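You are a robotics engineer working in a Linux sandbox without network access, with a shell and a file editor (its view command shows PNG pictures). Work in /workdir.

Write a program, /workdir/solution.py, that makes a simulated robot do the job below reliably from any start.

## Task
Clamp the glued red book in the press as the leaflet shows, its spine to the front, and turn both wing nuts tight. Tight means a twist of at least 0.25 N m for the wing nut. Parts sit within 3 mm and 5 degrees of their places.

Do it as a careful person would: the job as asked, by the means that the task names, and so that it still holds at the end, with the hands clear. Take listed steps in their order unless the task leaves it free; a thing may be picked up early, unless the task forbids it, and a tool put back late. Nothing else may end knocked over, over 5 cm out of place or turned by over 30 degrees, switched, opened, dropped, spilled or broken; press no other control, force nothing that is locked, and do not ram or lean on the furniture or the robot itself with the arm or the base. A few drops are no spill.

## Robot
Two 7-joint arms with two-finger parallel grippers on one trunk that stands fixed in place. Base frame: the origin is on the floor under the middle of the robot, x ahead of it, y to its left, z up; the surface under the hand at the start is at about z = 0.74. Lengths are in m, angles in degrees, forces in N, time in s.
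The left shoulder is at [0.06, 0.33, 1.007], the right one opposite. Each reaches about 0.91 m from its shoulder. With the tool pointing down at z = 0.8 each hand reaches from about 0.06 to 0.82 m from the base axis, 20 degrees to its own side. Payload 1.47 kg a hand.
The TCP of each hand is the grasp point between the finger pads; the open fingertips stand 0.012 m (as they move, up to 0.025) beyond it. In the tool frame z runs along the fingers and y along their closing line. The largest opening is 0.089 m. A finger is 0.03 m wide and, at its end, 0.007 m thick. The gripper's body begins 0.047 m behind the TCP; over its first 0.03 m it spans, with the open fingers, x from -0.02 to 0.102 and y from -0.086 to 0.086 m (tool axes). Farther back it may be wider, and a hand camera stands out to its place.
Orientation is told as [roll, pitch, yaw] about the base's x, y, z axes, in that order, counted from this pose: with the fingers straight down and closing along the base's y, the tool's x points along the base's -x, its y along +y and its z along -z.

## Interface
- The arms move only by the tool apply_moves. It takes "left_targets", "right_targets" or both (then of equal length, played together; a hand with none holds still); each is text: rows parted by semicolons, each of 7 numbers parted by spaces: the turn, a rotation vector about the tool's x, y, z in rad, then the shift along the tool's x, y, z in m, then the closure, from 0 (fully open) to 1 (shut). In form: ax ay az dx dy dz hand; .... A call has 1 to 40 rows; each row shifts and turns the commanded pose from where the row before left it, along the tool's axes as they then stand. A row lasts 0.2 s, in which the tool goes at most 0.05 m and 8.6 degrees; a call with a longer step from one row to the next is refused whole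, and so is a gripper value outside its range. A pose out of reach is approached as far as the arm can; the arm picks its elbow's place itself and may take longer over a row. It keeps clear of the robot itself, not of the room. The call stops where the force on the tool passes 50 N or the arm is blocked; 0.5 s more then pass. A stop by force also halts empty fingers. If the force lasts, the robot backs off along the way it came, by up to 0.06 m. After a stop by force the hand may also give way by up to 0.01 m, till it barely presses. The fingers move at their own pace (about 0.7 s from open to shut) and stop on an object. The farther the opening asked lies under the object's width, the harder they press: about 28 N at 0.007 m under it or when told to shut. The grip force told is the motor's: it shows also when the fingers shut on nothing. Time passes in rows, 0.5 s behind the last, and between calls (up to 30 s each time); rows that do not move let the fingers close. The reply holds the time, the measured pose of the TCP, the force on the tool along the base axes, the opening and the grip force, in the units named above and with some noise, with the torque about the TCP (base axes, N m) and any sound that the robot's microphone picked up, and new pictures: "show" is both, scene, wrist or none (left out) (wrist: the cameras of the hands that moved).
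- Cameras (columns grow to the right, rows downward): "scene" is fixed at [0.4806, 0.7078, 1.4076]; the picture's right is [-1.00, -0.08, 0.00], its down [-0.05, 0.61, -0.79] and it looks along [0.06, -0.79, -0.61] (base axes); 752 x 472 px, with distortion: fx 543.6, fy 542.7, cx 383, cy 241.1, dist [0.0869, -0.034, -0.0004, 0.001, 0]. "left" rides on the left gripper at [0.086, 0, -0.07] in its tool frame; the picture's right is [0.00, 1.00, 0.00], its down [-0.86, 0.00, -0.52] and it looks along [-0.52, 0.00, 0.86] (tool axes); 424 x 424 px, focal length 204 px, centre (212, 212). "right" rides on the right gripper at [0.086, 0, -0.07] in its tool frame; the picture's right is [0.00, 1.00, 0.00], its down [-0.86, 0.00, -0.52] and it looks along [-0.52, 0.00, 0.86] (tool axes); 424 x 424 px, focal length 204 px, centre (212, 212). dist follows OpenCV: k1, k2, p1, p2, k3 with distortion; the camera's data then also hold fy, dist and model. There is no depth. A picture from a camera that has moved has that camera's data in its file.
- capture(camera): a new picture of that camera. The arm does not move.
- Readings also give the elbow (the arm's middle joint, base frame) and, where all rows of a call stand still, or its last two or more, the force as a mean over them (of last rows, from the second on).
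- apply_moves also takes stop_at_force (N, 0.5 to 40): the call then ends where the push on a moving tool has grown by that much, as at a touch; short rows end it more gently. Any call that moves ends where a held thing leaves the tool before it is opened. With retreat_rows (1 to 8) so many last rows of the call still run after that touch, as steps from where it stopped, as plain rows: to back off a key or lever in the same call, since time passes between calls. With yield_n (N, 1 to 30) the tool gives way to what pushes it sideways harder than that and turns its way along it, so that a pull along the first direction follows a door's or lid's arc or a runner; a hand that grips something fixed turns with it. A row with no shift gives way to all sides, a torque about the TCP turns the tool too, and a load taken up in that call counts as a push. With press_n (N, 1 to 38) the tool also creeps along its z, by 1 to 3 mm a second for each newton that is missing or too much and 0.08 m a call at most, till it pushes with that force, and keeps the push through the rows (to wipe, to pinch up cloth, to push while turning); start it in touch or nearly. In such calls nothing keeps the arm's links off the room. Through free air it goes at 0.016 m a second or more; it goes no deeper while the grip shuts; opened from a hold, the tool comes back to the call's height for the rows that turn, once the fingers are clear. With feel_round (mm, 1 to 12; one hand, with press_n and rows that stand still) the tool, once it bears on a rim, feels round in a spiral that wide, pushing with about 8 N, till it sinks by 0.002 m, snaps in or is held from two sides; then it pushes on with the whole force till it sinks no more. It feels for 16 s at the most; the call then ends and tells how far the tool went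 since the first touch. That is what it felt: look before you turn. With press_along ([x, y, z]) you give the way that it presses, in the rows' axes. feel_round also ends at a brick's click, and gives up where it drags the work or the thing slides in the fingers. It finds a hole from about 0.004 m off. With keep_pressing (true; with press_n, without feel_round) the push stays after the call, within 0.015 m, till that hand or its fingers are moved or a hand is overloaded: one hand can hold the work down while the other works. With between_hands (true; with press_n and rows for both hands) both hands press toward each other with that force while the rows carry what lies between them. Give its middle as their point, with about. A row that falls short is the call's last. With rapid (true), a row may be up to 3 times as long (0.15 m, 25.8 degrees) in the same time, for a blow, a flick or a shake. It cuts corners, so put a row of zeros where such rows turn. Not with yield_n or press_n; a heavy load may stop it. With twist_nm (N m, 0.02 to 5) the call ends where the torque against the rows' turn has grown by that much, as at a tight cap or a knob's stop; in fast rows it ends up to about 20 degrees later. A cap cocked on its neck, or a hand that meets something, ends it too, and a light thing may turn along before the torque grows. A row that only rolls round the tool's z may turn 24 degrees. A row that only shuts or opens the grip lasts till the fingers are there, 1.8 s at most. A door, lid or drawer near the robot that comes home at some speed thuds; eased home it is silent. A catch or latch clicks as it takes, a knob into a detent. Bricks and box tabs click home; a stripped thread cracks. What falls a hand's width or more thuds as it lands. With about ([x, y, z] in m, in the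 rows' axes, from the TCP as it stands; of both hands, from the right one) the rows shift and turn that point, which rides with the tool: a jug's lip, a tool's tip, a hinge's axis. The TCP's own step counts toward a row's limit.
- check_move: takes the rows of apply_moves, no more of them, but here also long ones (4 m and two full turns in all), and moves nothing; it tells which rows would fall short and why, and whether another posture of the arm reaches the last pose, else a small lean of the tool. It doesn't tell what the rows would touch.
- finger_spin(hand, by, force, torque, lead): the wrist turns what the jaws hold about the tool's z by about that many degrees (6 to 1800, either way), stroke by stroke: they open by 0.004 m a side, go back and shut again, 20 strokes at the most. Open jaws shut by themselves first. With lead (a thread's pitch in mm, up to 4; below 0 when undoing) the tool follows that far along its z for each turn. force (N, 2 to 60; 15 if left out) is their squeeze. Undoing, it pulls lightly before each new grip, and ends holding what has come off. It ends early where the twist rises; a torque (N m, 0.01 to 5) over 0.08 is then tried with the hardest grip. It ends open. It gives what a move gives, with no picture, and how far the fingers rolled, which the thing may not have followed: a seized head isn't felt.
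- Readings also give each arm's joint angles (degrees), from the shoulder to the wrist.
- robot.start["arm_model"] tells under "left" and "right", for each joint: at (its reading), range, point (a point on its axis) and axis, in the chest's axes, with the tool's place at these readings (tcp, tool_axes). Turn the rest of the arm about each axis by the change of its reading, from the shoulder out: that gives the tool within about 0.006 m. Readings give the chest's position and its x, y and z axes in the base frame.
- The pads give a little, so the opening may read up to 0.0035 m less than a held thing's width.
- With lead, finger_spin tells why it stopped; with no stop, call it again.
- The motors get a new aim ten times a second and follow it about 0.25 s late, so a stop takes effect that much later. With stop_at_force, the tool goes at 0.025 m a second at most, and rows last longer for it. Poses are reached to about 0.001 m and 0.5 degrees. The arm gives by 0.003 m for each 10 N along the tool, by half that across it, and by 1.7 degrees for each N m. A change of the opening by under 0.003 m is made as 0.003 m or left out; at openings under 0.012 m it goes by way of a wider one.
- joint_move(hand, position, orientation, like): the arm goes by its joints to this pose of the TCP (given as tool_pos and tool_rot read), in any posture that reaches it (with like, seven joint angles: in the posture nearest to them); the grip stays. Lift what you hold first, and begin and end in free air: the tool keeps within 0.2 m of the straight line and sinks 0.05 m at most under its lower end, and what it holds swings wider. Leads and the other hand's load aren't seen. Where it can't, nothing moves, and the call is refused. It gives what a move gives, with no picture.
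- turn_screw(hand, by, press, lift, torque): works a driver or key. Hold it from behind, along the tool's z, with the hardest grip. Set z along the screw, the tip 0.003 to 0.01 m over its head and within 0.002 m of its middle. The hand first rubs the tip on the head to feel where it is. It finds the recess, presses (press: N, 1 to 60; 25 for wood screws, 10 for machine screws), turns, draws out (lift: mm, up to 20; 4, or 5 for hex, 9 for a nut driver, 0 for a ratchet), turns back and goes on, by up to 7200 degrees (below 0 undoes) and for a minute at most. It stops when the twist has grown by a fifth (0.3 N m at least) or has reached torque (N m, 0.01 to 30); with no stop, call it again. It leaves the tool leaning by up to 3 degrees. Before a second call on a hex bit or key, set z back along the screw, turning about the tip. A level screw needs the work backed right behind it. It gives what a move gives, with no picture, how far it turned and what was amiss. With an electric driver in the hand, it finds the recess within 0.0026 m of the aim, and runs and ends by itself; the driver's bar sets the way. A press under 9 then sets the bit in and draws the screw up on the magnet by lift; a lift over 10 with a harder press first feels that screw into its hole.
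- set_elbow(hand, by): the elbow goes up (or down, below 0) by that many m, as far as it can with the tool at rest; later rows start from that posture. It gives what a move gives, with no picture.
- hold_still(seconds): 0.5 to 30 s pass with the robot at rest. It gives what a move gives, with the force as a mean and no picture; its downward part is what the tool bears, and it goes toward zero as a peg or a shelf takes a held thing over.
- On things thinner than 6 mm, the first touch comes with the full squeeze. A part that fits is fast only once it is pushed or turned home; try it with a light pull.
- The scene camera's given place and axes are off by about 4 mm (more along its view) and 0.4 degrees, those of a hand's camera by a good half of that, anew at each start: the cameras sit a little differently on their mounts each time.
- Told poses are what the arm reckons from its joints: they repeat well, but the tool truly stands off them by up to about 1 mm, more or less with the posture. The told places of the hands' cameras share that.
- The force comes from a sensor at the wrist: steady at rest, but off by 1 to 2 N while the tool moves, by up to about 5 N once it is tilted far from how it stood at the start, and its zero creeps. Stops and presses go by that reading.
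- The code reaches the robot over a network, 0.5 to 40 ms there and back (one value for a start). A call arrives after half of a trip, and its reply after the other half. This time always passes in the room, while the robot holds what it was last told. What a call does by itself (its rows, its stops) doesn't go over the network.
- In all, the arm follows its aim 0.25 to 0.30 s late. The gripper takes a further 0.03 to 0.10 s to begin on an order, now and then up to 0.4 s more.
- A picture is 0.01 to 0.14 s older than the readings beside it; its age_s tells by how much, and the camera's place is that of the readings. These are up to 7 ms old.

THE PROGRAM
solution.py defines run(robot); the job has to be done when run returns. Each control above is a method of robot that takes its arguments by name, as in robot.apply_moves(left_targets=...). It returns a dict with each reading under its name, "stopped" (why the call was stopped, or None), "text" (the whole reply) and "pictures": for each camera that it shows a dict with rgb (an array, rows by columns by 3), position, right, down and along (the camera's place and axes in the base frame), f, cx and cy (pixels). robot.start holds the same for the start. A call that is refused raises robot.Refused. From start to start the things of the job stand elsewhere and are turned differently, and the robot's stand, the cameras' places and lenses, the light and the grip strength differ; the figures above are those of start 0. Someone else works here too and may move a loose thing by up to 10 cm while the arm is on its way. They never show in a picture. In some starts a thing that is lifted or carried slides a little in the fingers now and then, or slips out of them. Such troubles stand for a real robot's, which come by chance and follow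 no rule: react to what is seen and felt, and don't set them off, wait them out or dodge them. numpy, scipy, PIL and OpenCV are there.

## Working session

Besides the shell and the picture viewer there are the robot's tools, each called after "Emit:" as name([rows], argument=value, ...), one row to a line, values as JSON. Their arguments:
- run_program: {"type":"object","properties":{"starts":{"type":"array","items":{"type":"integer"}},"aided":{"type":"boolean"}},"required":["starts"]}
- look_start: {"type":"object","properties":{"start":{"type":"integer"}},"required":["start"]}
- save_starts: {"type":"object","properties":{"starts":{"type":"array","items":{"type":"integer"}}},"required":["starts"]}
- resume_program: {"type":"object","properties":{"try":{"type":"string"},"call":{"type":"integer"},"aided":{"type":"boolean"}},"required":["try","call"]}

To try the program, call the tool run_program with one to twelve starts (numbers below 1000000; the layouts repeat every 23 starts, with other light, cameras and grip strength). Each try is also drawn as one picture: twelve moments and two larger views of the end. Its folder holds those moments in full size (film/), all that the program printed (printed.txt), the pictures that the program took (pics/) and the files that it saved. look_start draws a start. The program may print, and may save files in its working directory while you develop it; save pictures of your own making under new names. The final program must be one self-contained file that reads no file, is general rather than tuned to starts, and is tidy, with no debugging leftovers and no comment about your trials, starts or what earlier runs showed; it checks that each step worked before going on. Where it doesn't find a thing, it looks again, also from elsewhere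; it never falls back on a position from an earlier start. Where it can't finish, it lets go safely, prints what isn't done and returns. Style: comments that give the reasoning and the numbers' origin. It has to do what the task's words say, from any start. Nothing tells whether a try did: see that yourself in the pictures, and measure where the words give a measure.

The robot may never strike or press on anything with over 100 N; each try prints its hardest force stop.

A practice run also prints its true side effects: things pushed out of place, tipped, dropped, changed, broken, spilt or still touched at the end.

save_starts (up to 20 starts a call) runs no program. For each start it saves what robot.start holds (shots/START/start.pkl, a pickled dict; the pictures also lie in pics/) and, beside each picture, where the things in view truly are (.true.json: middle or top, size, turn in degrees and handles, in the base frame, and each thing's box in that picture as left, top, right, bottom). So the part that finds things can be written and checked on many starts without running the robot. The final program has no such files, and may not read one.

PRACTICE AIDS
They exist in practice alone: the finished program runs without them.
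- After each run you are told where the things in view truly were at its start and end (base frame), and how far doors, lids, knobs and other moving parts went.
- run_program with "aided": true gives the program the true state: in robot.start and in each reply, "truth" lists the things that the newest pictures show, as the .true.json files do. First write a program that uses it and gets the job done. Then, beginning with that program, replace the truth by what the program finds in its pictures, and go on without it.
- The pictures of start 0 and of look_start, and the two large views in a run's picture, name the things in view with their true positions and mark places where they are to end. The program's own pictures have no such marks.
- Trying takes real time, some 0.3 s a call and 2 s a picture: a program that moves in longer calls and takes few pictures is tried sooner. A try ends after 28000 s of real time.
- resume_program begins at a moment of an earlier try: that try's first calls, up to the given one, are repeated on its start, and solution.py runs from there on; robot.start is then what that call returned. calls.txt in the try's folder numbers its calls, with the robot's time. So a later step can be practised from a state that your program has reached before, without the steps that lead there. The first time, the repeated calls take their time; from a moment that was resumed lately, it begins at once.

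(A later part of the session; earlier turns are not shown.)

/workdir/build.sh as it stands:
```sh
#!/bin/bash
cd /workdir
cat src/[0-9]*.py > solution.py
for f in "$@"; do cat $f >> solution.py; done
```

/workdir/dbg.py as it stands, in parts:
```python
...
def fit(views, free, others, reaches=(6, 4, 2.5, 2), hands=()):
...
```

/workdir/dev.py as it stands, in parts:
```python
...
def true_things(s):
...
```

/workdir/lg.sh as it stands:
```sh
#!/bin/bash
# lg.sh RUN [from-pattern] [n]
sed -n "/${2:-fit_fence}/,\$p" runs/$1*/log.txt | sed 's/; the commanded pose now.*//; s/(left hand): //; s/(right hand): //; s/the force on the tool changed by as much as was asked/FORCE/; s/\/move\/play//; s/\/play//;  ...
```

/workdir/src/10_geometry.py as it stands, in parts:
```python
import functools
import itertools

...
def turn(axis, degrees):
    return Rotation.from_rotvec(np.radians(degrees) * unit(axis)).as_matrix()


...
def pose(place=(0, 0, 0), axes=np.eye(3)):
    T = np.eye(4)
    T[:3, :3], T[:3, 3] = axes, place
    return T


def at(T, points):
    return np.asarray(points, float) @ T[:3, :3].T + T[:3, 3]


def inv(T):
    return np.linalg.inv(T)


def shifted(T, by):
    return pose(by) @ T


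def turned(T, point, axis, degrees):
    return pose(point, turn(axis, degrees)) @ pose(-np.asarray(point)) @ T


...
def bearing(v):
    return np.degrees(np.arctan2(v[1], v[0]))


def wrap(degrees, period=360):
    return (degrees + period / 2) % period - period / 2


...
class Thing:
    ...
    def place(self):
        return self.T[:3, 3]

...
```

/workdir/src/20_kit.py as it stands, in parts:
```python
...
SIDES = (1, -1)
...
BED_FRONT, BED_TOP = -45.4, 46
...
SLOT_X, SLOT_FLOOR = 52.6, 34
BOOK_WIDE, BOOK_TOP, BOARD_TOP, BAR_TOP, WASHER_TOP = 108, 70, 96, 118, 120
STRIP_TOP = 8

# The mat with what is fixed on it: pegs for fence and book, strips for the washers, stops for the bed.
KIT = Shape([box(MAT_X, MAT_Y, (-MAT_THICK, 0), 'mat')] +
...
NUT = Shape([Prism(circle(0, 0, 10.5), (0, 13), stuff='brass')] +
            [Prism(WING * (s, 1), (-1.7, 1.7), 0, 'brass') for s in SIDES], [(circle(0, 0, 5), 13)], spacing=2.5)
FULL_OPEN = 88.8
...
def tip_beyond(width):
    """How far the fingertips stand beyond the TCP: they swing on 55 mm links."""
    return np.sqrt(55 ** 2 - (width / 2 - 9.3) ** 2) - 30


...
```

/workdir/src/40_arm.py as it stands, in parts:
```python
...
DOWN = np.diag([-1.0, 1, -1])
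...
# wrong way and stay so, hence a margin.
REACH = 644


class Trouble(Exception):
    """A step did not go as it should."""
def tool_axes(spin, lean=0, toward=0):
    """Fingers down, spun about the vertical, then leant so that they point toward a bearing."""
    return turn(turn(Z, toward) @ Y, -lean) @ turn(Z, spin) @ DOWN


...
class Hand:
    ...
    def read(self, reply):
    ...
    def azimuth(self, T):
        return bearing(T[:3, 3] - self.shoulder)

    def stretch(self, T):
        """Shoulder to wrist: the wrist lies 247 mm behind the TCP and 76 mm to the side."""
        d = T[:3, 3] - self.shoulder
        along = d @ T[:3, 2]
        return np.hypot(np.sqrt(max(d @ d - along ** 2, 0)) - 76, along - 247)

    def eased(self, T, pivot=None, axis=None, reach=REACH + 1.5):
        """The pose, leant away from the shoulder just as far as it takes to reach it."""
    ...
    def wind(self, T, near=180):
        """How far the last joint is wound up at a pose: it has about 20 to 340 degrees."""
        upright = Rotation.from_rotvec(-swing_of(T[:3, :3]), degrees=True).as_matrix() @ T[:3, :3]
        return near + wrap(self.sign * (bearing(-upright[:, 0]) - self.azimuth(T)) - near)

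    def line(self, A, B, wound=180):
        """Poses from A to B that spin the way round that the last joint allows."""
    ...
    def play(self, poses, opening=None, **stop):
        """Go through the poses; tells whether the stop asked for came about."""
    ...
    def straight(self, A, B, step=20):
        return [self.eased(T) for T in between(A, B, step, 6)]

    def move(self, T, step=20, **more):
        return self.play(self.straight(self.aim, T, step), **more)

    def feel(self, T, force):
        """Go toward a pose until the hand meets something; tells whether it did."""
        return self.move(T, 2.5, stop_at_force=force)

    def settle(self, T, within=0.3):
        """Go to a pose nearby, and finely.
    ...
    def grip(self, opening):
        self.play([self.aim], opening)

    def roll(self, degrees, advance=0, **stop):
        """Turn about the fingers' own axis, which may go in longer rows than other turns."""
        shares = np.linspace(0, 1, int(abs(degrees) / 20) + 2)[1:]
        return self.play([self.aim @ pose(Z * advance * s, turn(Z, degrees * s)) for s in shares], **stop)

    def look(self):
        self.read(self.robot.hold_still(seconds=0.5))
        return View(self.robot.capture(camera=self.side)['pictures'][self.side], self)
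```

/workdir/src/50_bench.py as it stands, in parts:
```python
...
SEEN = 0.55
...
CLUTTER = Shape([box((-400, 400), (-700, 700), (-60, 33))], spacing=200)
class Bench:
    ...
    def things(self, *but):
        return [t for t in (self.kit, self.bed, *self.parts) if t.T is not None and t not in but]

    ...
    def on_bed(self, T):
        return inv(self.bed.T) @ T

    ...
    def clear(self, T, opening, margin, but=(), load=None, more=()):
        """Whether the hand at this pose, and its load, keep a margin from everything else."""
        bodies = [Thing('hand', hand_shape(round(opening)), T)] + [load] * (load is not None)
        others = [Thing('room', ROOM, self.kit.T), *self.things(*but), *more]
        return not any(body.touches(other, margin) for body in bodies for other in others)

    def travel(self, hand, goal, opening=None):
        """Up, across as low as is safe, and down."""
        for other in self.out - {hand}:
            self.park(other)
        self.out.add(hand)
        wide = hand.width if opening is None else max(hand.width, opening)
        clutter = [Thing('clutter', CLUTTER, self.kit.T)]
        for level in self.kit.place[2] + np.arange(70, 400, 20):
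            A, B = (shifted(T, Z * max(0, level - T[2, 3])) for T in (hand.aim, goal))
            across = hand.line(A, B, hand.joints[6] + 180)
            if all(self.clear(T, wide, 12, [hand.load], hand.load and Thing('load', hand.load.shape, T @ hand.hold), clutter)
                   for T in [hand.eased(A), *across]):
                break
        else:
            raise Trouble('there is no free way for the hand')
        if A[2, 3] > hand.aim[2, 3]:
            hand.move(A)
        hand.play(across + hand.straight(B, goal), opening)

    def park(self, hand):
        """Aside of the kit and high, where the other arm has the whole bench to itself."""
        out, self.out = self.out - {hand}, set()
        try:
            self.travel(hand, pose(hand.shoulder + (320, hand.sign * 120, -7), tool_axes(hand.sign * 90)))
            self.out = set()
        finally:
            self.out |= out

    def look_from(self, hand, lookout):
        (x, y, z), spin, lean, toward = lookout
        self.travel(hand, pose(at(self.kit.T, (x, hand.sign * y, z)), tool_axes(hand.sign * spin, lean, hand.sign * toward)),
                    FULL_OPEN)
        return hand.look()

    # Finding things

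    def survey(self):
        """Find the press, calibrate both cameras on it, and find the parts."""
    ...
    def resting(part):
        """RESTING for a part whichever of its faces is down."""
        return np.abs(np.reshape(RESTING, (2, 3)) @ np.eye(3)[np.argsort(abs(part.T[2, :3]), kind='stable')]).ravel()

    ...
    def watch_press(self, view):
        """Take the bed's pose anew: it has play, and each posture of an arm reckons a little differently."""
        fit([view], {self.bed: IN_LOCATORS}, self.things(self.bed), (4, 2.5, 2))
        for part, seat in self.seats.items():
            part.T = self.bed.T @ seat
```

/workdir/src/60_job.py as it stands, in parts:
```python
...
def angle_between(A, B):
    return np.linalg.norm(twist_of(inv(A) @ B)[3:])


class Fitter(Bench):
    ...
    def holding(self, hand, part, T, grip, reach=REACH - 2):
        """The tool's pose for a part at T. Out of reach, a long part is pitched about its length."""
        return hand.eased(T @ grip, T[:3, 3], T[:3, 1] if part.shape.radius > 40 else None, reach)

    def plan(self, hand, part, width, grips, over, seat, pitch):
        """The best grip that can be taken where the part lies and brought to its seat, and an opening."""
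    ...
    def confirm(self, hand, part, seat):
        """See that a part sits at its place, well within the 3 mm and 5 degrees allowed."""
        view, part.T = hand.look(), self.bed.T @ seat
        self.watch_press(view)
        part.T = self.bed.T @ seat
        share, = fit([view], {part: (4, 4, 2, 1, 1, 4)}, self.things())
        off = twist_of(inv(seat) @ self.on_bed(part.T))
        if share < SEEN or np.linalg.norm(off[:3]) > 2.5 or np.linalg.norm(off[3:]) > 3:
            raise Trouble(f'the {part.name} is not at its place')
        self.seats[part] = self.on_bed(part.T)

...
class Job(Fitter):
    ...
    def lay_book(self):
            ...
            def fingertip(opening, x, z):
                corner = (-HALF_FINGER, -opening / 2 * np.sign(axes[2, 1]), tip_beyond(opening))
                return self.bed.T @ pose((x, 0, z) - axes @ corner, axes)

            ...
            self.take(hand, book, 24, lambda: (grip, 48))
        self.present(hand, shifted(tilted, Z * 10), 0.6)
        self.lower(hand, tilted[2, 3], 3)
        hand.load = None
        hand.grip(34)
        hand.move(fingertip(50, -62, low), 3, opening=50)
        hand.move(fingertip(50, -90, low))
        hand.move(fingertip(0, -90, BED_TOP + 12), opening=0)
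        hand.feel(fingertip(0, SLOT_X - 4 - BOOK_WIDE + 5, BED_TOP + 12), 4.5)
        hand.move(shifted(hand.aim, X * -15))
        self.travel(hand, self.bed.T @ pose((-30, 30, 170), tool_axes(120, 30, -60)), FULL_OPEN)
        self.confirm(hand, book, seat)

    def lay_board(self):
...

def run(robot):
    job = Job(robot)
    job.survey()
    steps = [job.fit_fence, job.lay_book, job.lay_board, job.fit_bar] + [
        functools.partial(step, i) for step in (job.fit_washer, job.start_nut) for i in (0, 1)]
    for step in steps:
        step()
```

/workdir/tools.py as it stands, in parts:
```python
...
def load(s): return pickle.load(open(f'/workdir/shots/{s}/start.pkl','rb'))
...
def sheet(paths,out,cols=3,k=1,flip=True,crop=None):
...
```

View /workdir/v/a.png

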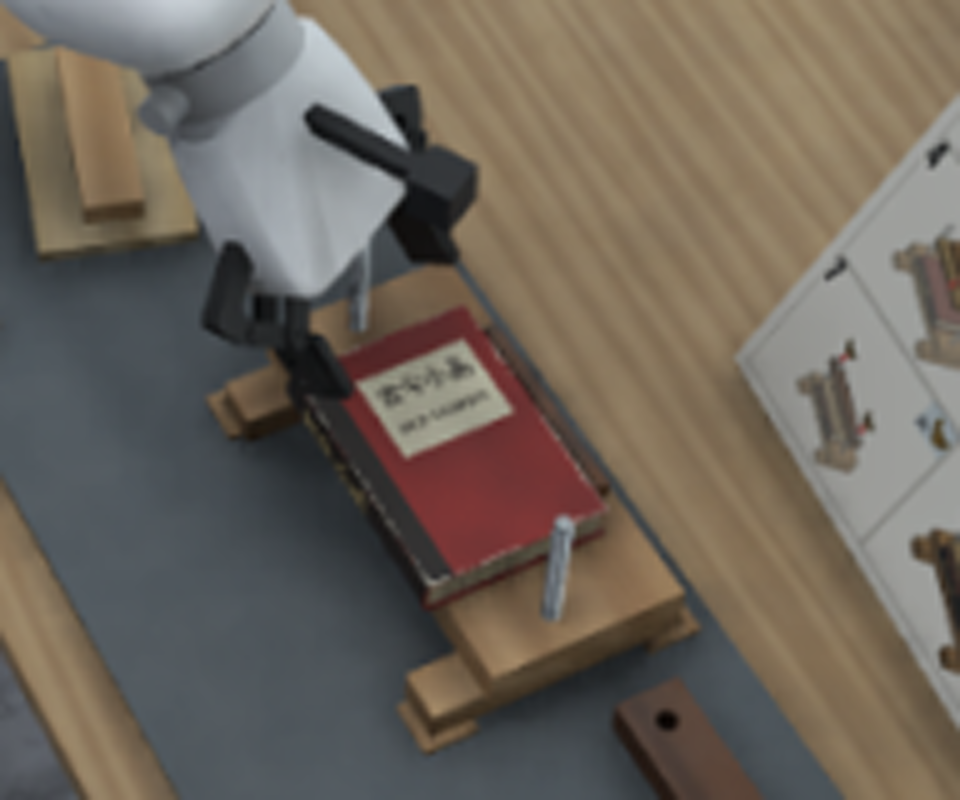

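```bash
cd /workdir && python3 - <<'E'
p='src/40_arm.py';s=open(p).read()
s=s.replace("""    def look(self):""","""    def untwist(self, T):
        \"\"\"Go by the joints to a pose in free air, elbow up and wrist unflipped; rows can't undo a flip.\"\"\"
        told = inv(self.base) @ T
        angles = Rotation.from_matrix(told[:3, :3] @ DOWN).as_euler('xyz', degrees=True)
        for like in ([*PLAIN_POSTURE], [*self.joints[:3], *PLAIN_POSTURE[3:]]):
            with contextlib.suppress(self.robot.Refused):
                self.read(self.robot.joint_move(hand=self.side, position=(told[:3, 3] / 1000).tolist(),
                                                orientation=angles.tolist(), like=[float(q) for q in like]))
                self.aim = self.T
                break

    def look(self):""")
s=s.replace("""REACH = 644
""","""REACH = 644
PLAIN_POSTURE = (10, -30, -25, 135, -12, 80, -100)
""")
open(p,'w').write(s)
p='src/10_geometry.py';s=open(p).read()
s=s.replace("import functools\n","import contextlib\nimport functools\n")
open(p,'w').write(s)

p='src/50_bench.py';s=open(p).read()
a=s.index("    def travel(");b=s.index("    def look_from(")
s=s[:a]+'''    def travel(self, hand, goal, opening=None):
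        """Bring a hand to a pose, with the other one out of its way."""
        for other in self.out - {hand}:
            self.park(other)
        self.out.add(hand)
        self.cross(hand, goal, opening)

    def cross(self, hand, goal, opening=None):
        """Up, across as low as is safe, and down."""
        wide = hand.width if opening is None else max(hand.width, opening)
        clutter = [Thing('clutter', CLUTTER, self.kit.T)]
        for level in self.kit.place[2] + np.arange(70, 400, 20):
            A, B = (shifted(T, Z * max(0, level - T[2, 3])) for T in (hand.aim, goal))
            across = hand.line(A, B, hand.joints[6] + 180)
            if all(self.clear(T, wide, 12, [hand.load], hand.load and Thing('load', hand.load.shape, T @ hand.hold), clutter)
                   for T in [hand.eased(A), *across]):
                break
        else:
            raise Trouble('there is no free way for the hand')
        if A[2, 3] > hand.aim[2, 3]:
            hand.move(A)
        hand.play(across + hand.straight(B, goal), opening)

    def park(self, hand):
        """Aside of the kit and high, where the other arm has the whole bench to itself."""
        spot = pose(hand.shoulder + (320, hand.sign * 120, 50), tool_axes(hand.sign * 90))
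        with contextlib.suppress(Trouble):
            if hand.joints[5] > 0:
                self.cross(hand, spot)
        with contextlib.suppress(Trouble):
            hand.move(shifted(hand.aim, Z * max(0, spot[2, 3] - hand.aim[2, 3])))
        hand.untwist(spot)
        if np.linalg.norm((hand.T - spot)[:3, 3]) > 30:
            raise Trouble(f'the {hand.side} arm cannot get clear')
        self.out.discard(hand)

'''+s[b:]
open(p,'w').write(s)

p='src/60_job.py';s=open(p).read()
s=s.replace("""        hand.feel(fingertip(0, SLOT_X - 4 - BOOK_WIDE + 5, BED_TOP + 12), 4.5)
        hand.move(shifted(hand.aim, X * -15))
        self.travel(hand, self.bed.T @ pose((-30, 30, 170), tool_axes(120, 30, -60)), FULL_OPEN)
        self.confirm(hand, book, seat)
""","""        hand.feel(fingertip(0, seat[0, 3] - BOOK_WIDE, BED_TOP + 12), 6)
        hand.move(shifted(hand.aim, X * -15))
        hand.move(shifted(hand.aim, Z * 90))
        hand.grip(FULL_OPEN)
        self.confirm(hand, book, seat)
        self.confirm(hand, self.fence, self.seats[self.fence])
        self.park(hand)
""")
a=s.index("\n\ndef run(robot)")
s=s[:a]+'''
    # Turning the nuts

    def over_nut(self, hand, nut, spin, width, gap):
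        """The tool upright round a nut, or leant just enough to reach it, its tips a gap over the washer's side."""
        middle = at(nut.T, Z * 10)
        axes = hand.eased(pose(middle + Z * 18, tool_axes(spin)), middle, reach=REACH - 2)[:3, :3]
        dip = 17 * np.linalg.norm(axes[:2, 2])
        return pose(middle + axes[:, 2] * (10 - gap - dip - tip_beyond(width)), axes)

    def hand_at(self, nut):
        """The hand that is out already, if it reaches the nut upright; else the nearer one."""
        T = pose(nut.place + Z * 30, DOWN)
        return min(self.hands, key=lambda hand: max(hand.stretch(T), REACH - 2) - 0.01 * (hand in self.out))

    def screw(self, nut, degrees):
        """Book-keeping: a nut has been turned clockwise."""
        self.seats[nut] = self.seats[nut] @ pose(-Z * PITCH * degrees / 360, turn(Z, -degrees))
        nut.T = self.bed.T @ self.seats[nut]

    def watch_nut(self, hand, nut):
        """Go over a nut and see how its wings stand and how far down it is."""
        above = self.over_nut(hand, nut, hand.azimuth(nut.T) + 180, 66, 40)
        self.travel(hand, above, 66)
        view = hand.look()
        self.watch_press(view)
        trials = [Thing(nut.name, NUT, nut.T @ pose(axes=turn(Z, yaw))) for yaw in range(0, 180, 20)]
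        shares = [fit([view], {trial: (0.3, 0.3, 3, 0.1, 0.1, 15)}, self.things(nut))[0] for trial in trials]
        if max(shares) < SEEN:
            del self.seats[nut]
            nut.T = None
            raise Trouble('a wing nut has come off its rod')
        nut.T = trials[np.argmax(shares)].T
        self.seats[nut] = self.on_bed(nut.T)

    def run_down(self, index):
        nut = self.nuts[index]
        hand = self.hand_at(nut)
        left = 1750
        self.watch_nut(hand, nut)
        end = hand.azimuth(nut.T) + 180 - 95
        first = True
        while left > 5:
            start = end + 110 + wrap(bearing(nut.T[:3, 1]) - 27 - end - 110, 180)
            degrees = min(start - end - 10, left)
            T = self.over_nut(hand, nut, start, 28, 5)
            if first:
                hand.play(hand.line(hand.aim, shifted(T, Z * 35), hand.joints[6] + 180))
                if hand.move(T, 5, stop_at_force=7):
                    raise Trouble('the fingers met something beside a nut')
            else:
                hand.roll(-(start - spin))
            first = False
            hand.grip(28)
            met = hand.roll(degrees + 10, PITCH * degrees / 360, twist_nm=0.3)
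            hand.grip(66)
            spin = start - degrees - 10
            self.screw(nut, degrees)
            left -= degrees
            if met:
                break

    def twist_nut(self, nut):
        """Tighten a nut in short strokes with the fingers shut on its hub; gives how far it turned."""
        hand = self.hand_at(nut)
        self.watch_nut(hand, nut)
        middle, total = hand.azimuth(nut.T) + 180, 0
        for stroke in range(12):
            spin = middle + 35 + wrap(bearing(nut.T[:3, 1]) - 15 - middle - 35, 180)
            T = turned(self.over_nut(hand, nut, spin - 35, 20.8, 3), nut.place, Z, 35)
            if stroke == 0:
                hand.play(hand.line(hand.aim, shifted(T, Z * 35), hand.joints[6] + 180))
                if hand.move(T, 5, stop_at_force=7):
                    raise Trouble('the fingers met something beside a nut')
            else:
                hand.play(hand.line(hand.aim, T, hand.joints[6] + 180))
            hand.settle(T, 0.5)
            slack = hand.torque[2]
            hand.grip(0)
            if abs(hand.width - 20.8) > 4:
                hand.grip(66)
                raise Trouble('the fingers did not close on the hub of a nut')
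            begun, aim = hand.T, hand.aim
            hand.play([hand.eased(shifted(turned(aim, nut.place, Z, -a), -Z * PITCH * a / 360)) for a in np.arange(3, 73, 3)], twist_nm=0.45)
            degrees = max(0, angle_between(begun, hand.T) - 9)
            hand.rest()
            torque = abs(hand.torque[2] - slack)
            print('stroke', degrees, torque)
            hand.grip(66)
            self.screw(nut, degrees)
            total += degrees
            if torque > 0.38:
                return total
        raise Trouble('a wing nut does not get tight')

    def tighten(self):
        for n, nut in zip(range(8), itertools.cycle(self.nuts[::-1])):
            if self.twist_nut(nut) < 25 and n > 0:
                return
        raise Trouble('the wing nuts do not stay tight')


def run(robot):
    job = Job(robot)
    job.survey()
    steps = [job.fit_fence, job.lay_book, job.lay_board, job.fit_bar] + [
        functools.partial(step, i) for step in (job.fit_washer, job.start_nut, job.run_down) for i in (0, 1)] + [job.tighten]
    for step in steps:
        step()
    for hand in set(job.out):
        job.park(hand)
'''
open(p,'w').write(s)
p='src/20_kit.py';s=open(p).read()
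s=s.replace("STRIP_TOP = 8\n","STRIP_TOP = 8\nPITCH = 1.5\n")
open(p,'w').write(s)
p='src/40_arm.py';s=open(p).read()
s=s.replace("""    def look(self):
        self.read(self.robot.hold_still(seconds=0.5))
""","""    def rest(self):
        self.read(self.robot.hold_still(seconds=0.5))

    def look(self):
        self.rest()
""")
open(p,'w').write(s)
E
./build.sh dbg.py
```

```text
(no output)
```

Emit:
run_program(starts=[1], aided=true)

```text
start 1: the program ran to its end; ended at 149 s after 83 calls; force stops 0; side effects: none; picture: runs/023_start1/film.png
truly, at the start (base frame, m): fence strip middle [0.458, 0.285, 0.765], turned -90.0 degrees; glued book middle [0.675, 0.285, 0.803], turned 0.0 degrees; pressing board middle [0.579, 0.339, 0.762], turned -107.0 degrees; cross bar middle [0.665, -0.265, 0.76], turned -90.0 degrees; washer middle [0.578, -0.205, 0.758], turned -90.0 degrees; washer middle [0.578, -0.305, 0.758], turned -90.0 degrees; wing nut middle [0.478, -0.205, 0.762], turned 116.0 degrees; wing nut middle [0.482, -0.362, 0.762], turned -107.0 degrees; press kit board middle [0.58, 0.015, 0.759], turned -90.0 degrees; book press bed middle [0.635, 0.015, 0.814], turned -90.0 degrees
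truly, at the end (base frame, m): fence strip middle [0.688, 0.015, 0.799], turned -90.0 degrees; glued book middle [0.63, 0.016, 0.807], turned 170.0 degrees; pressing board middle [0.579, 0.339, 0.762], turned -107.0 degrees; cross bar middle [0.665, -0.265, 0.76], turned -90.0 degrees; washer middle [0.578, -0.205, 0.758], turned -90.0 degrees; washer middle [0.578, -0.305, 0.758], turned -90.0 degrees; wing nut middle [0.482, -0.362, 0.762], turned -107.0 degrees; book press bed middle [0.635, 0.015, 0.814], turned -90.0 degrees; press kit board middle [0.58, 0.015, 0.759], turned -90.0 degrees; book press leaflet middle [0.907, -0.182, 0.873], turned -96.0 degrees
 1139, in run
    step()
    ~~~~^^
  File "solution.py", line 997, in lay_book
    self.confirm(hand, book, seat)
    ~~~~~~~~~~~~^^^^^^^^^^^^^^^^^^
  File "solution.py", line 926, in confirm
    raise Trouble(f'the {part.name} is not at its place')
<run_path>.Trouble: the book is not at its place
```

```bash
cd /workdir && ./lg.sh 023 "lay_book.present" 26; ./lg.sh 023 park 3; cat > ov.py <<'E'
import sys,glob,tools
d=glob.glob(f'runs/{sys.argv[1]}*')[0];f=sorted(glob.glob(d+'/o*.jpg'))
if len(sys.argv)>2: f=[f'{d}/o{int(n):03d}.jpg' for n in sys.argv[2:]]
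else: f=f[-2:]
tools.sheet(f,'v/s.png',cols=min(len(f),2 if len(f)<=4 else 3),k=1 if len(f)<=2 else .75,flip=False)
E
python3 ov.py 023
```

```text
 67 124s lay_book/present/travel/cross l [ 40.5 266.6 212.5] w23.9 F[ 0.3 -0.1 -3.3] Tz-0.02 q[ 130 -57 -103 80 -32 75 -70]
 68 129s lay_book/present/travel/cross l [-71.7 -3.4 109.1] w23.9 F[-0.2 -0.1 -3.3] Tz0.03 q[ 175 -56 -131 132 13 -73 -122]
 fit@70 t/watch_load/watch_press bed share 0.80 moved [-0.1 0.1 0. -0. 0. 0. ] onbed [ 0. -0. 0. -0. 0. -0.] est-true [-0.7 0.8 -2.3] tilt 0 yaw -90.0
 fit@70 _book/present/watch_load book share 0.91 moved [-0.1 -0.6 -0.1 -0.2 -0.1 -0. ] onbed [ 35.2 0.1 67.6 0.1 -69.8 0.1] est-true [ 1.1 -0.2 -1.8] tilt 90 yaw 0.0
 71 131s lay_book/present/settle l [-72. -3. 109.6] w23.9 F[-0.2 0.3 -3.4] Tz-0.02 q[ 172 -59 -127 132 13 -74 -127]
 72 133s lay_book/present/settle l [-73.2 -3.8 108.7] w23.9 F[ 0.1 -0.1 -3.4] Tz0.01 q[ 172 -60 -127 132 13 -74 -127]
 73 135s lay_book/lower/feel l [-73.1 -4.1 98.3] w23.9 F[ 0. -0.2 -2.5] Tz0.01 q[ 171 -64 -126 131 11 -76 -130] stopped in row 6 FORCE
 74 136s lay_book/grip l [-73.1 -4.1 98. ] w33.5 F[-0.4 -0.4 -1.7] Tz0.07 q[ 171 -64 -126 131 11 -76 -130]
 75 138s lay_book l [-77.9 -5. 72.1] w49.6 F[-0.1 0.1 -0.4] Tz0.00 q[ 171 -70 -126 129 8 -78 -133]
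 76 139s lay_book l [-106.7 -5.1 72.3] w49.6 F[ 0. 0.1 -0.3] Tz-0.01 q[ 172 -70 -125 133 9 -82 -132]
 77 141s lay_book l [-115.7 -4.2 69. ] w0.0 F[ 0.2 0. -0.5] Tz0.00 q[ 172 -71 -126 134 8 -84 -132]
 78 144s lay_book/feel l [-85.7 -4. 69.2] w0.0 F[-1.1 -0.5 -0.4] Tz0.06 q[ 171 -70 -126 130 8 -79 -132]
 79 145s lay_book l [-100.3 -5. 69.1] w0.0 F[-0.1 0. -0.4] Tz0.01 q[ 172 -70 -126 132 8 -82 -132]
 80 146s lay_book l [-99.9 -4.7 159.4] w0.0 F[ 0. 0. -0.7] Tz0.00 q[ 165 -58 -113 138 21 -76 -134]
 81 148s lay_book/grip l [-99.9 -4.9 159.2] w88.7 F[ 0.1 0. -0.6] Tz0.00 q[ 165 -58 -113 138 21 -76 -134]
 fit@83 book/confirm/watch_press bed share 0.80 moved [-0.4 0.3 0. -0. -0. 0.1] onbed [ 0. 0. -0. -0. 0. 0.] est-true [-1.2 1.1 -2.2] tilt 0 yaw -90.0
 fit@83 lay_book/confirm book share 0.86 moved [-1.8 1.7 -2.4 -0.1 -0. -0. ] onbed [ 51. 1.7 56.2 -0.1 -90. -0.1] est-true [ 2.2 2. -3.3] tilt 90 yaw 170.0
!!! TROUBLE lay_book/confirm the book is not at its place
Traceback (most recent call last):
 File "solution.py", line 1203, in run
 try: _run(_Robot(robot))
 ~~~~^^^^^^^^^^^^^^^
 File "solution.py", line 1139, in run
 step()
 ~~~~^^
 File "solution.py", line 997, in lay_book
 1 5s survey/park/cross l [-255.8 430. 307.4] w88.7 F[-0.1 0.1 -0.2] Tz0.01 q[ 6 -29 -21 128 -10 80 -100]
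```

View /workdir/v/s.png

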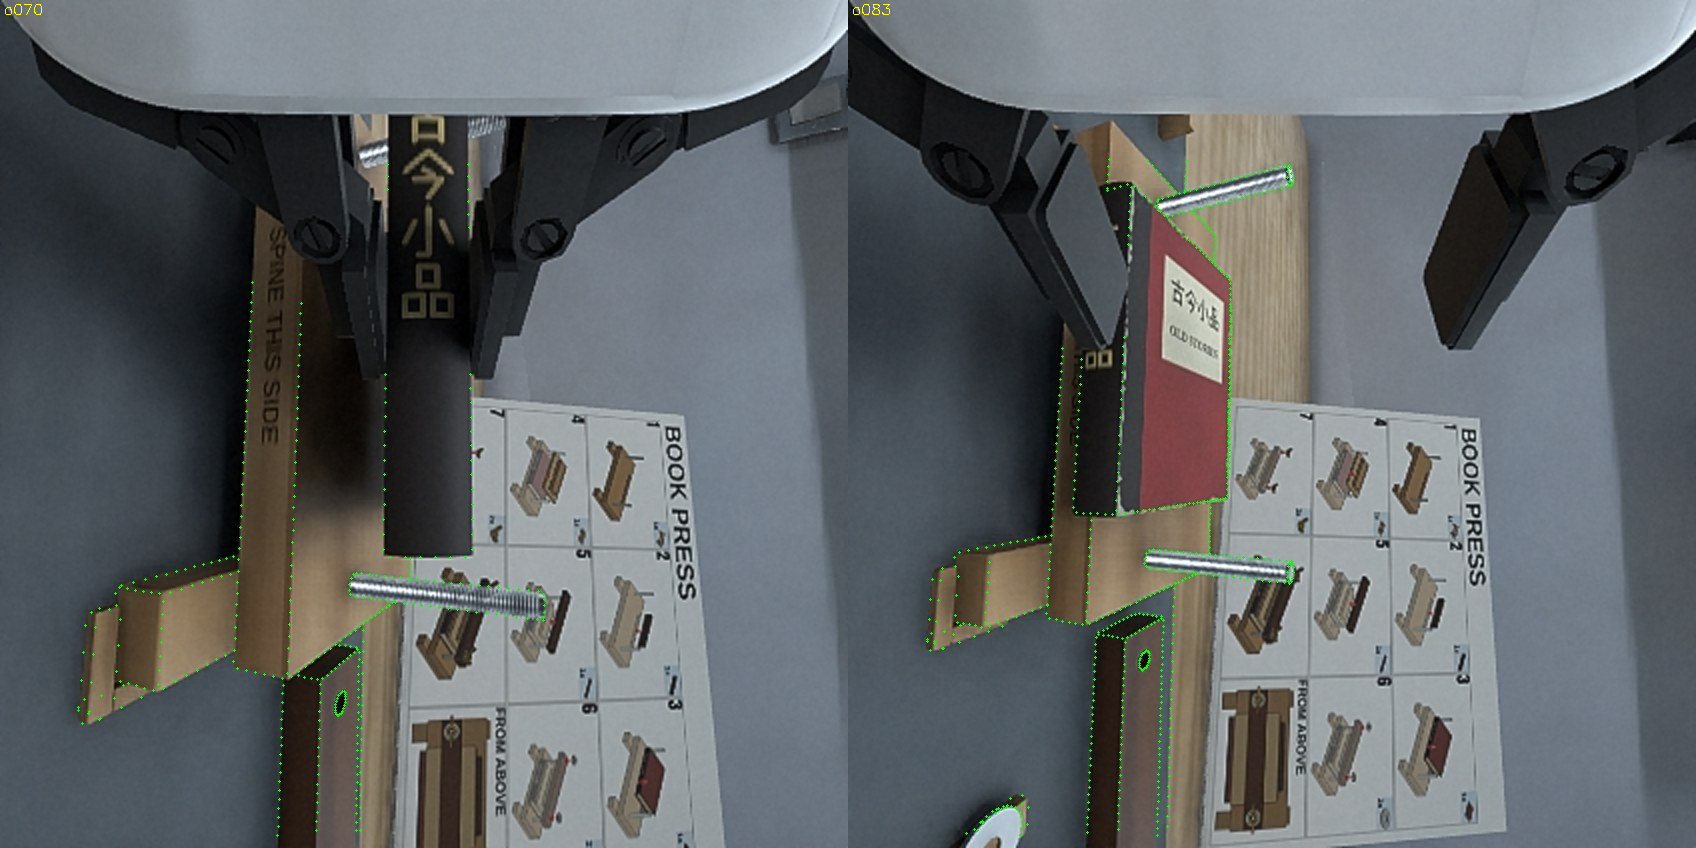

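```bash
cd /workdir && python3 - <<'E'
p='src/60_job.py';s=open(p).read()
s=s.replace("""        hand.move(shifted(hand.aim, Z * 90))
        hand.grip(FULL_OPEN)
        self.confirm(hand, book, seat)
        self.confirm(hand, self.fence, self.seats[self.fence])
        self.park(hand)
""","""        book.T = self.bed.T @ seat
        self.park(hand)
        self.travel(hand, self.bed.T @ pose((10, 30, 160), tool_axes(90, 30, -90)), FULL_OPEN)
        self.confirm(hand, book, seat)
        self.confirm(hand, self.fence, self.seats[self.fence])
""")
s=s.replace("{part: (4, 4, 2, 1, 1, 4)}","{part: self.resting(part)}")
open(p,'w').write(s)
E
./build.sh dbg.py
```

```text
(no output)
```

Emit:
run_program(starts=[1], aided=true)

```text
start 1: the program ran to its end; ended at 230 s after 129 calls; force stops 0; side effects: none; picture: runs/024_start1/film.png
truly, at the start (base frame, m): fence strip middle [0.458, 0.285, 0.765], turned -90.0 degrees; glued book middle [0.675, 0.285, 0.803], turned 0.0 degrees; pressing board middle [0.579, 0.339, 0.762], turned -107.0 degrees; cross bar middle [0.665, -0.265, 0.76], turned -90.0 degrees; washer middle [0.578, -0.205, 0.758], turned -90.0 degrees; washer middle [0.578, -0.305, 0.758], turned -90.0 degrees; wing nut middle [0.478, -0.205, 0.762], turned 116.0 degrees; wing nut middle [0.482, -0.362, 0.762], turned -107.0 degrees; press kit board middle [0.58, 0.015, 0.759], turned -90.0 degrees; book press bed middle [0.635, 0.015, 0.814], turned -90.0 degrees
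truly, at the end (base frame, m): fence strip middle [0.689, 0.015, 0.799], turned -90.0 degrees; glued book middle [0.631, 0.015, 0.807], turned 180.0 degrees; pressing board middle [0.636, 0.015, 0.832], turned 90.0 degrees; cross bar middle [0.636, 0.016, 0.856], turned -90.0 degrees; washer middle [0.578, -0.205, 0.758], turned -90.0 degrees; washer middle [0.578, -0.305, 0.758], turned -90.0 degrees; wing nut middle [0.478, -0.205, 0.762], turned 116.0 degrees; wing nut middle [0.482, -0.362, 0.762], turned -107.0 degrees; book press bed middle [0.635, 0.015, 0.814], turned -90.0 degrees; press kit board middle [0.58, 0.015, 0.759], turned -90.0 degrees; book press leaflet middle [0.907, -0.182, 0.873], turned -96.0 degrees
1))
                                                   ^^^^^^^^^^^^^^^^^^^^^^^^^^^^^^^^^^^^^^^^^^^^^^^^^^^^^^^^^^^^^^^^^
  File "solution.py", line 854, in plan
    raise Trouble(f'the {part.name} lies where the hand cannot take it')
<run_path>.Trouble: the washer lies where the hand cannot take it
```

```bash
cd /workdir && ./lg.sh 024 "lay_book.feel" 70
```

```text
 75 138s lay_book/feel l [-85.5 -5. 70.7] w0.0 F[-1. 0.2 0.3] Tz0.02 q[ 172 -69 -127 130 8 -79 -131]
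 76 139s lay_book l [-100.4 -4.2 69.7] w0.0 F[ 0.1 0. -0.5] Tz0.00 q[ 172 -69 -127 132 8 -82 -131]
 77 142s lay_book/park l [-100.3 -4.6 312.1] w0.0 F[-0.3 0.3 -0.2] Tz-0.01 q[ 147 -34 -87 136 47 -57 -141]
 78 146s lay_book/park/untwist l [-255. 433.3 310.7] w0.0 F[ 0. -0.2 -0.3] Tz0.01 q[ 6 -30 -20 128 -10 80 -100]
 79 150s lay_book/travel/cross l [ 10.4 29.3 159.7] w88.7 F[-0.2 0. -0.1] Tz0.02 q[ 20 32 -3 88 37 57 -92]
 fit@81 book/confirm/watch_press bed share 0.85 moved [-0.3 -0.4 0.1 -0. -0. 0.2] onbed [-0. 0. 0. 0. -0. -0.] est-true [-0.7 0.2 -2.2] tilt 0 yaw -90.0
 fit@81 lay_book/confirm book share 0.72 moved [-0.1 -0.4 -0.4 -0.4 -0. -0. ] onbed [ 49. -0.4 57.9 -0.3 -90. -0.3] est-true [-0.3 0.2 -1.6] tilt 90 yaw 177.0
 fit@83 book/confirm/watch_press bed share 0.84 moved [-0. 0. 0.1 -0. -0. 0. ] onbed [0. 0. 0. 0. 0. 0.] est-true [-0.7 0.2 -2.2] tilt 0 yaw -90.0
 fit@83 lay_book/confirm fence share 0.85 moved [ 1. -0.2 -0. 0. 0. 0.2] onbed [53.6 -0.2 34. -0. 0. -0.1] est-true [-1.1 -0.1 -1.5] tilt 1 yaw -90.0
 84 160s ay_board/bring_long/take/travel/cross l [-58.8 316.6 101.1] w60.1 F[ 0. -0.2 0. ] Tz0.02 q[ 70 35 -65 122 2 38 82]
 fit@86 _long/take/stayed/follow pressing board share 0.94 moved [-0.2 -0.1 -0.1 -0. -0. 0.1] onbed [-56. 324.4 -0.5 -0.1 0.1 163.1] est-true [-0.1 0.8 -1.5] tilt 0 yaw -107.0
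 87 164s lay_board/bring_long/take l [-59. 316.3 41.1] w60.1 F[0. 0.2 0.1] Tz0.00 q[ 64 41 -56 123 6 30 83]
 fit@89 _long/take/stayed/follow pressing board share 0.88 moved [ 0.1 -0.1 -0.1 0. -0. 0.2] onbed [-56.1 324.5 -0.5 -0.1 0.1 163.2] est-true [-0.2 0.9 -1.6] tilt 0 yaw -107.0
 90 166s lay_board/bring_long/take/settle l [-59.5 316.9 41.3] w60.1 F[ 0.1 0.2 -0.3] Tz0.01 q[ 64 41 -56 123 6 30 83]
 91 168s lay_board/bring_long/take/settle l [-56.6 317.5 41.6] w60.1 F[-0.1 0.3 -0.4] Tz0.00 q[ 63 41 -56 122 6 31 82]
 92 170s lay_board/bring_long/take/settle l [-57.8 316.2 41.5] w60.1 F[-0.2 0.3 -0.5] Tz-0.02 q[ 63 41 -56 122 6 31 83]
 93 171s lay_board/bring_long/take/grip l [-58.3 316.3 41.5] w36.0 F[ 0.2 0. -0.6] Tz-0.03 q[ 63 41 -56 123 6 31 83]
 94 173s /bring_long/present/travel/cross l [-57. 317.5 210.5] w36.0 F[-0.1 0. -2.1] Tz0.01 q[ 81 26 -79 115 -4 53 80]
 95 181s board/bring_long/present/travel/cross l [ 1.2 6.7 118.9] w36.0 F[-0.2 -0.1 -1.5] Tz0.02 q[ 33 36 -16 90 48 55 -97]
 fit@97 t/watch_load/watch_press bed share 0.85 moved [ 0.1 -0.1 0. -0. -0. 0. ] onbed [-0. 0. -0. 0. -0. 0.] est-true [-0.7 0.2 -2.2] tilt 0 yaw -90.0
 fit@97 _long/present/watch_load pressing board share 0.94 moved [-0.5 -0.7 -0.5 -0.1 0.5 -0.3] onbed [-0.1 -0. 76.8 0. 0.9 0.2] est-true [-0.5 0.1 -2.6] tilt 1 yaw 90.0
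 98 184s lay_board/bring_long/present/settle l [ 1.4 7.7 119.7] w36.0 F[ 0.1 0. -1.8] Tz0.01 q[ 33 36 -16 90 48 54 -98]
 99 186s lay_board/bring_long/present/settle l [ 2. 6.6 120.4] w36.0 F[-0.1 0.3 -1.9] Tz0.02 q[ 33 36 -16 90 48 54 -98]
100 187s lay_board/bring_long/present/settle l [ 0.6 7.1 121.1] w36.0 F[-0.1 0. -1.7] Tz0.02 q[ 33 35 -16 90 48 54 -98]
101 189s lay_board/bring_long/present/settle l [ 1.9 6.7 120.2] w36.0 F[ 0. -0.1 -1.8] Tz0.00 q[ 33 36 -16 90 48 54 -98]
102 190s lay_board/lower/feel l [ 2.5 6.6 111.5] w36.0 F[ 0.5 -0.1 1.4] Tz0.01 q[ 32 36 -15 90 48 53 -98]
103 191s lay_board/let_go/grip l [ 2.1 6.9 109.6] w48.4 F[ 0.1 0. -0.3] Tz0.02 q[ 32 36 -15 90 48 53 -98]
104 192s lay_board/let_go l [ 2.6 7.3 155.4] w48.4 F[-0.1 -0.1 -0.3] Tz0.01 q[ 32 33 -16 89 45 57 -95]
 fit@106 oard/confirm/watch_press bed share 0.84 moved [ 0.2 0.4 0. -0. -0. 0. ] onbed [ 0. 0. 0. -0. -0. 0.] est-true [-0.5 0.5 -2.2] tilt 0 yaw -90.0
 fit@106 lay_board/confirm pressing board share 0.84 moved [ 0.5 0.1 -0.3 -0. 0. -0.1] onbed [ 1. 0.1 69.7 -0. 0. -0.1] est-true [-0.4 0.6 -1.7] tilt 0 yaw 90.0
107 198s bar/bring_long/take/travel/park/cross l [-255.8 433.9 311.4] w48.4 F[ 0. 0. -0.6] Tz0.01 q[ 20 -33 -30 127 -16 82 -94]
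108 199s _bar/bring_long/take/travel/park l [-255.6 433.6 311.4] w48.4 F[-0.1 0.2 -0.5] Tz0.01 q[ 20 -33 -30 127 -16 82 -94]
109 200s it_bar/bring_long/take/travel/park/untwist l [-254.8 433. 310.4] w48.4 F[ 0. 0. -0.3] Tz0.00 q[ 6 -29 -20 127 -10 80 -100]
110 203s fit_bar/bring_long/take/travel/cross r [ 30. -286.2 90.6] w62.0 F[ 0.1 0.2 -0.1] Tz0.01 q[ 6 37 -13 90 43 64 -118]
 fit@112 _long/take/stayed/follow cross bar share 0.97 moved [ 0.6 0.7 -0.1 -0. -0. -0. ] onbed [ 30.2 -279.4 -0.2 -0.1 -0.1 -0. ] est-true [-0.9 1.1 -1.9] tilt 0 yaw -90.0
113 208s fit_bar/bring_long/take r [ 29.4 -286.4 31.7] w62.0 F[-0.3 0.1 0.6] Tz-0.03 q[ 6 43 -13 91 47 59 -122]
 fit@115 _long/take/stayed/follow cross bar share 0.84 moved [-0.2 -0.2 -0.1 -0. -0. 0.1] onbed [ 30. -279.7 -0.3 -0.1 -0.1 0.1] est-true [-1.1 0.9 -2. ] tilt 0 yaw -90.0
116 211s fit_bar/bring_long/take/grip r [ 29.3 -286.3 31.4] w38.1 F[0.3 0.1 0. ] Tz0.03 q[ 6 43 -13 91 47 59 -123]
117 213s /bring_long/present/travel/cross r [ 29.7 -286.9 190. ] w38.1 F[ 0. 0.1 -1.4] Tz0.00 q[ 6 30 -14 85 39 74 -111]
118 216s t_bar/bring_long/present/travel/cross r [ 0.2 -7.1 165.3] w38.1 F[ 0.1 0.1 -1.3] Tz0.01 q[ 29 34 -8 86 40 56 -89]
 fit@120 t/watch_load/watch_press bed share 0.68 moved [-0.5 0. -0. -0. -0. 0. ] onbed [ 0. 0. 0. 0. -0. -0.] est-true [-0.9 0.6 -2.2] tilt 0 yaw -90.0
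 fit@120 _long/present/watch_load cross bar share 0.87 moved [-0.8 -0.4 0.1 0.9 -0.1 -0. ] onbed [ -1. -0.6 133.7 1.1 -0.1 0. ] est-true [-0.8 -0.4 -1.7] tilt 1 yaw -90.0
121 218s fit_bar/bring_long/present/settle r [ 0.3 -6.3 164.8] w38.1 F[ 0.4 0.1 -1. ] Tz0.03 q[ 29 34 -8 85 39 56 -88]
122 220s fit_bar/bring_long/present/settle r [ 0.3 -6. 165.1] w38.1 F[-0.2 0.3 -1.3] Tz-0.02 q[ 29 34 -8 85 39 56 -88]
123 222s fit_bar/bring_long/present/settle r [ 1.6 -5.5 165.1] w38.1 F[ 0.3 0.1 -0.7] Tz0.02 q[ 29 34 -8 85 39 56 -88]
124 223s fit_bar/bring_long/present/settle r [ 2. -6.4 165.1] w38.1 F[-0.2 -0.1 -1.1] Tz-0.02 q[ 29 34 -8 85 39 56 -88]
125 227s fit_bar/lower/feel r [ 2. -5.8 127.7] w38.1 F[-0.5 0.1 0.7] Tz-0.03 q[ 28 36 -6 87 41 52 -91] stopped in row 17 FORCE
126 228s fit_bar/let_go/grip r [ 2.1 -5.8 127.7] w50.5 F[0.2 0.4 0.3] Tz0.01 q[ 28 37 -7 86 40 52 -90]
127 229s fit_bar/let_go r [ 1.3 -5.7 172.8] w50.5 F[ 0.6 -0.1 0.1] Tz0.03 q[ 28 34 -7 84 38 57 -87]
 fit@129 _bar/confirm/watch_press bed share 0.84 moved [-0.2 -0. 0. -0. 0. -0. ] onbed [ 0. -0. 0. -0. -0. 0.] est-true [-1.2 0.5 -2.1] tilt 0 yaw -90.0
 fit@129 fit_bar/confirm cross bar share 0.92 moved [ 0.8 0.5 0. 0. -0. 0.1] onbed [ 0.8 0.5 96. 0. -0. 0.1] est-true [-1.3 -0. -1.4] tilt 0 yaw -90.0
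!!! TROUBLE fit_washer/bring_round/take/plan the washer lies where the hand cannot take it
Traceback (most recent call last):
 File "solution.py", line 1203, in run
 try: _run(_Robot(robot))
 ~~~~^^^^^^^^^^^^^^^
 File "solution.py", line 1139, in run
 step()
 ~~~~^^
 File "solution.py", line 1017, in fit_washer
 hand, over = self.bring_round(washer, 30, -6.5, side, BAR_TOP + 6.5)
 ~~~~~~~~~~~~~~~~^^^^^^^^^^^^^^^^^^^^^^^^^^^^^^^^^^^^^^^
 File "solution.py", line 948, in bring_round
 self.take(hand, part, width, lambda: self.plan(hand, part, width, grips, self.bed.T @ over,
 ~~~~~~~~~^^^^^^^^^^^^^^^^^^^^^^^^^^^^^^^^^^^^^^^^^^^^^^^^^^^^^^^^^^^^^^^^^^^^^^^^^^^^^^^^^^
 File "solution.py", line 861, in take
 grip, opening = plan()
 ~~~~^^
```

```bash
cd /workdir && ./build.sh && cat > tp.py <<'E'
from dev import *
import sys,time
class R:
    class Refused(Exception): pass
def make(s):
    r=R();r.start=tools.load(s%23);J=Job(r);th=true_things(s)
    J.kit.T=J.bed.T=th[0].T
    for t in th[2:]:
        p=next(p for p in J.parts if p.shape is t.shape and p.T is None);p.T=t.T
    return J
class Done(Exception): pass
def plans(J):
    out=[]
    def take(hand,part,width,plan):
        g,o=plan();lean=np.degrees(np.arccos(-g[2,2]));here=J.holding(hand,part,part.T,g)
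        out.append(f'{part.name[:2]} L{lean:.0f} y{g[1,3]:.0f} +{o-width:.0f} k{angle_between(here,part.T@g):.0f} w{hand.wind(here):.0f}');raise Done
    J.take=take
    seats=[(J.fence,pose((SLOT_X,0,34))),(J.book,pose((48.6,0,58),turn(Y,-90))),(J.board,pose((0.5,0,70))),(J.bar,pose((0,0,96)))]+[(J.washers[i],pose((0,SIDES[i]*105,118))) for i in (0,1)]+[(J.nuts[i],pose((0,SIDES[i]*105,127.8))) for i in (0,1)]
    steps=[J.fit_fence,J.lay_book,J.lay_board,J.fit_bar]+[functools.partial(f,i) for f in (J.fit_washer,J.start_nut) for i in (0,1)]
    for st,(p,seat) in zip(steps,seats):
        if p.T is None: out.append('none');continue
        try: st()
        except Done: pass
        except Trouble as e: out.append('FAIL '+p.name)
        p.T=J.bed.T@seat;J.seats[p]=seat
    return out
if __name__=='__main__':
  for s in map(int,sys.argv[1:]) if sys.argv[1:] else range(23):
    t0=time.time();J=make(s);print(s,J.kit.place[:2].round().astype(int),'|'.join(plans(J)),f'{time.time()-t0:.0f}s')
E
python3 tp.py 1 7 17
cat > solution.py <<'E'
E
./build.sh; cat >> solution.py <<'E'
np.set_printoptions(suppress=True, precision=2, linewidth=200)
def run(robot):
    h=Hand(robot,'right');f=open('log.txt','w')
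    T=h.aim
    def say(t,A): print(t,(h.T-A)[:3,3],(h.T-T)[:3,3],file=f)
    for i in range(5):
        h.play([shifted(T,(-2,2,3))]+[shifted(T,(-2,-2,3))]*2+[T]*2);say('same',T)
    for i in range(4):
        h.play([shifted(T,(0,0,5))]*2+[shifted(T,(0,0,z)) for z in (4,3,2,1,0)]);say('vert',T)
    for ax in (X,Y):
      for k in list(range(1,9))+list(range(7,-3,-1)):
        A=shifted(T,ax*k*.3);h.play([A]);say('step',A)
    h.play([T])
    for i in range(3):
        h.read(robot.hold_still(seconds=2));say('wait',T)
    for i in range(8):
        h.play([shifted(T,np.array([np.cos(a),np.sin(a),0])*r) for a,r in zip(np.arange(8)*2.1+i,np.geomspace(2,.3,8))]+[T]);say('spiral',T)
E
```

```text
1 [635  15] fe L30 y7 +24 k0 w95|bo L25 y-3 +24 k0 w94|pr L30 y7 +24 k0 w253|cr L30 y-7 +24 k0 w96|wa L40 y-4 +24 k0 w184|wa L40 y-4 +24 k0 w183|wi L40 y-5 +24 k0 w261|wi L40 y-5 +24 k0 w102 0s
7 [735 115] fe L30 y7 +24 k0 w264|bo L25 y-3 +24 k3 w85|pr L30 y7 +24 k0 w175|cr L45 y-46 +24 k0 w100|wa L45 y-7 +24 k0 w180|wa L40 y-4 +24 k0 w181|wi L45 y-7 +24 k0 w270|wi L40 y-5 +24 k0 w213 0s
17 [635 115] fe L30 y7 +24 k0 w123|bo L25 y-3 +24 k0 w85|pr L30 y7 +24 k0 w264|cr L30 y-7 +24 k0 w140|wa L40 y-4 +24 k0 w184|wa L40 y-4 +24 k0 w184|wi L40 y-5 +24 k0 w124|wi L40 y-5 +24 k0 w242 0s
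```

Emit:
resume_program(try="runs/024_start1", call=127)

```text
start 1: the program ran to its end; ended at 300 s after 57 calls; force stops 0; side effects: none; picture: runs/025_start1/film.png
truly, at the start (base frame, m): fence strip middle [0.458, 0.285, 0.765], turned -90.0 degrees; glued book middle [0.675, 0.285, 0.803], turned 0.0 degrees; pressing board middle [0.579, 0.339, 0.762], turned -107.0 degrees; cross bar middle [0.665, -0.265, 0.76], turned -90.0 degrees; washer middle [0.578, -0.205, 0.758], turned -90.0 degrees; washer middle [0.578, -0.305, 0.758], turned -90.0 degrees; wing nut middle [0.478, -0.205, 0.762], turned 116.0 degrees; wing nut middle [0.482, -0.362, 0.762], turned -107.0 degrees; press kit board middle [0.58, 0.015, 0.759], turned -90.0 degrees; book press bed middle [0.635, 0.015, 0.814], turned -90.0 degrees
truly, at the end (base frame, m): fence strip middle [0.689, 0.015, 0.799], turned -90.0 degrees; glued book middle [0.631, 0.015, 0.807], turned 180.0 degrees; pressing board middle [0.636, 0.015, 0.832], turned 90.0 degrees; cross bar middle [0.636, 0.016, 0.856], turned -90.0 degrees; washer middle [0.578, -0.205, 0.758], turned -90.0 degrees; washer middle [0.578, -0.305, 0.758], turned -90.0 degrees; wing nut middle [0.478, -0.205, 0.762], turned 116.0 degrees; wing nut middle [0.482, -0.362, 0.762], turned -107.0 degrees; book press bed middle [0.635, 0.015, 0.814], turned -90.0 degrees; press kit board middle [0.58, 0.015, 0.759], turned -90.0 degrees; book press leaflet middle [0.907, -0.182, 0.873], turned -96.0 degrees
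```

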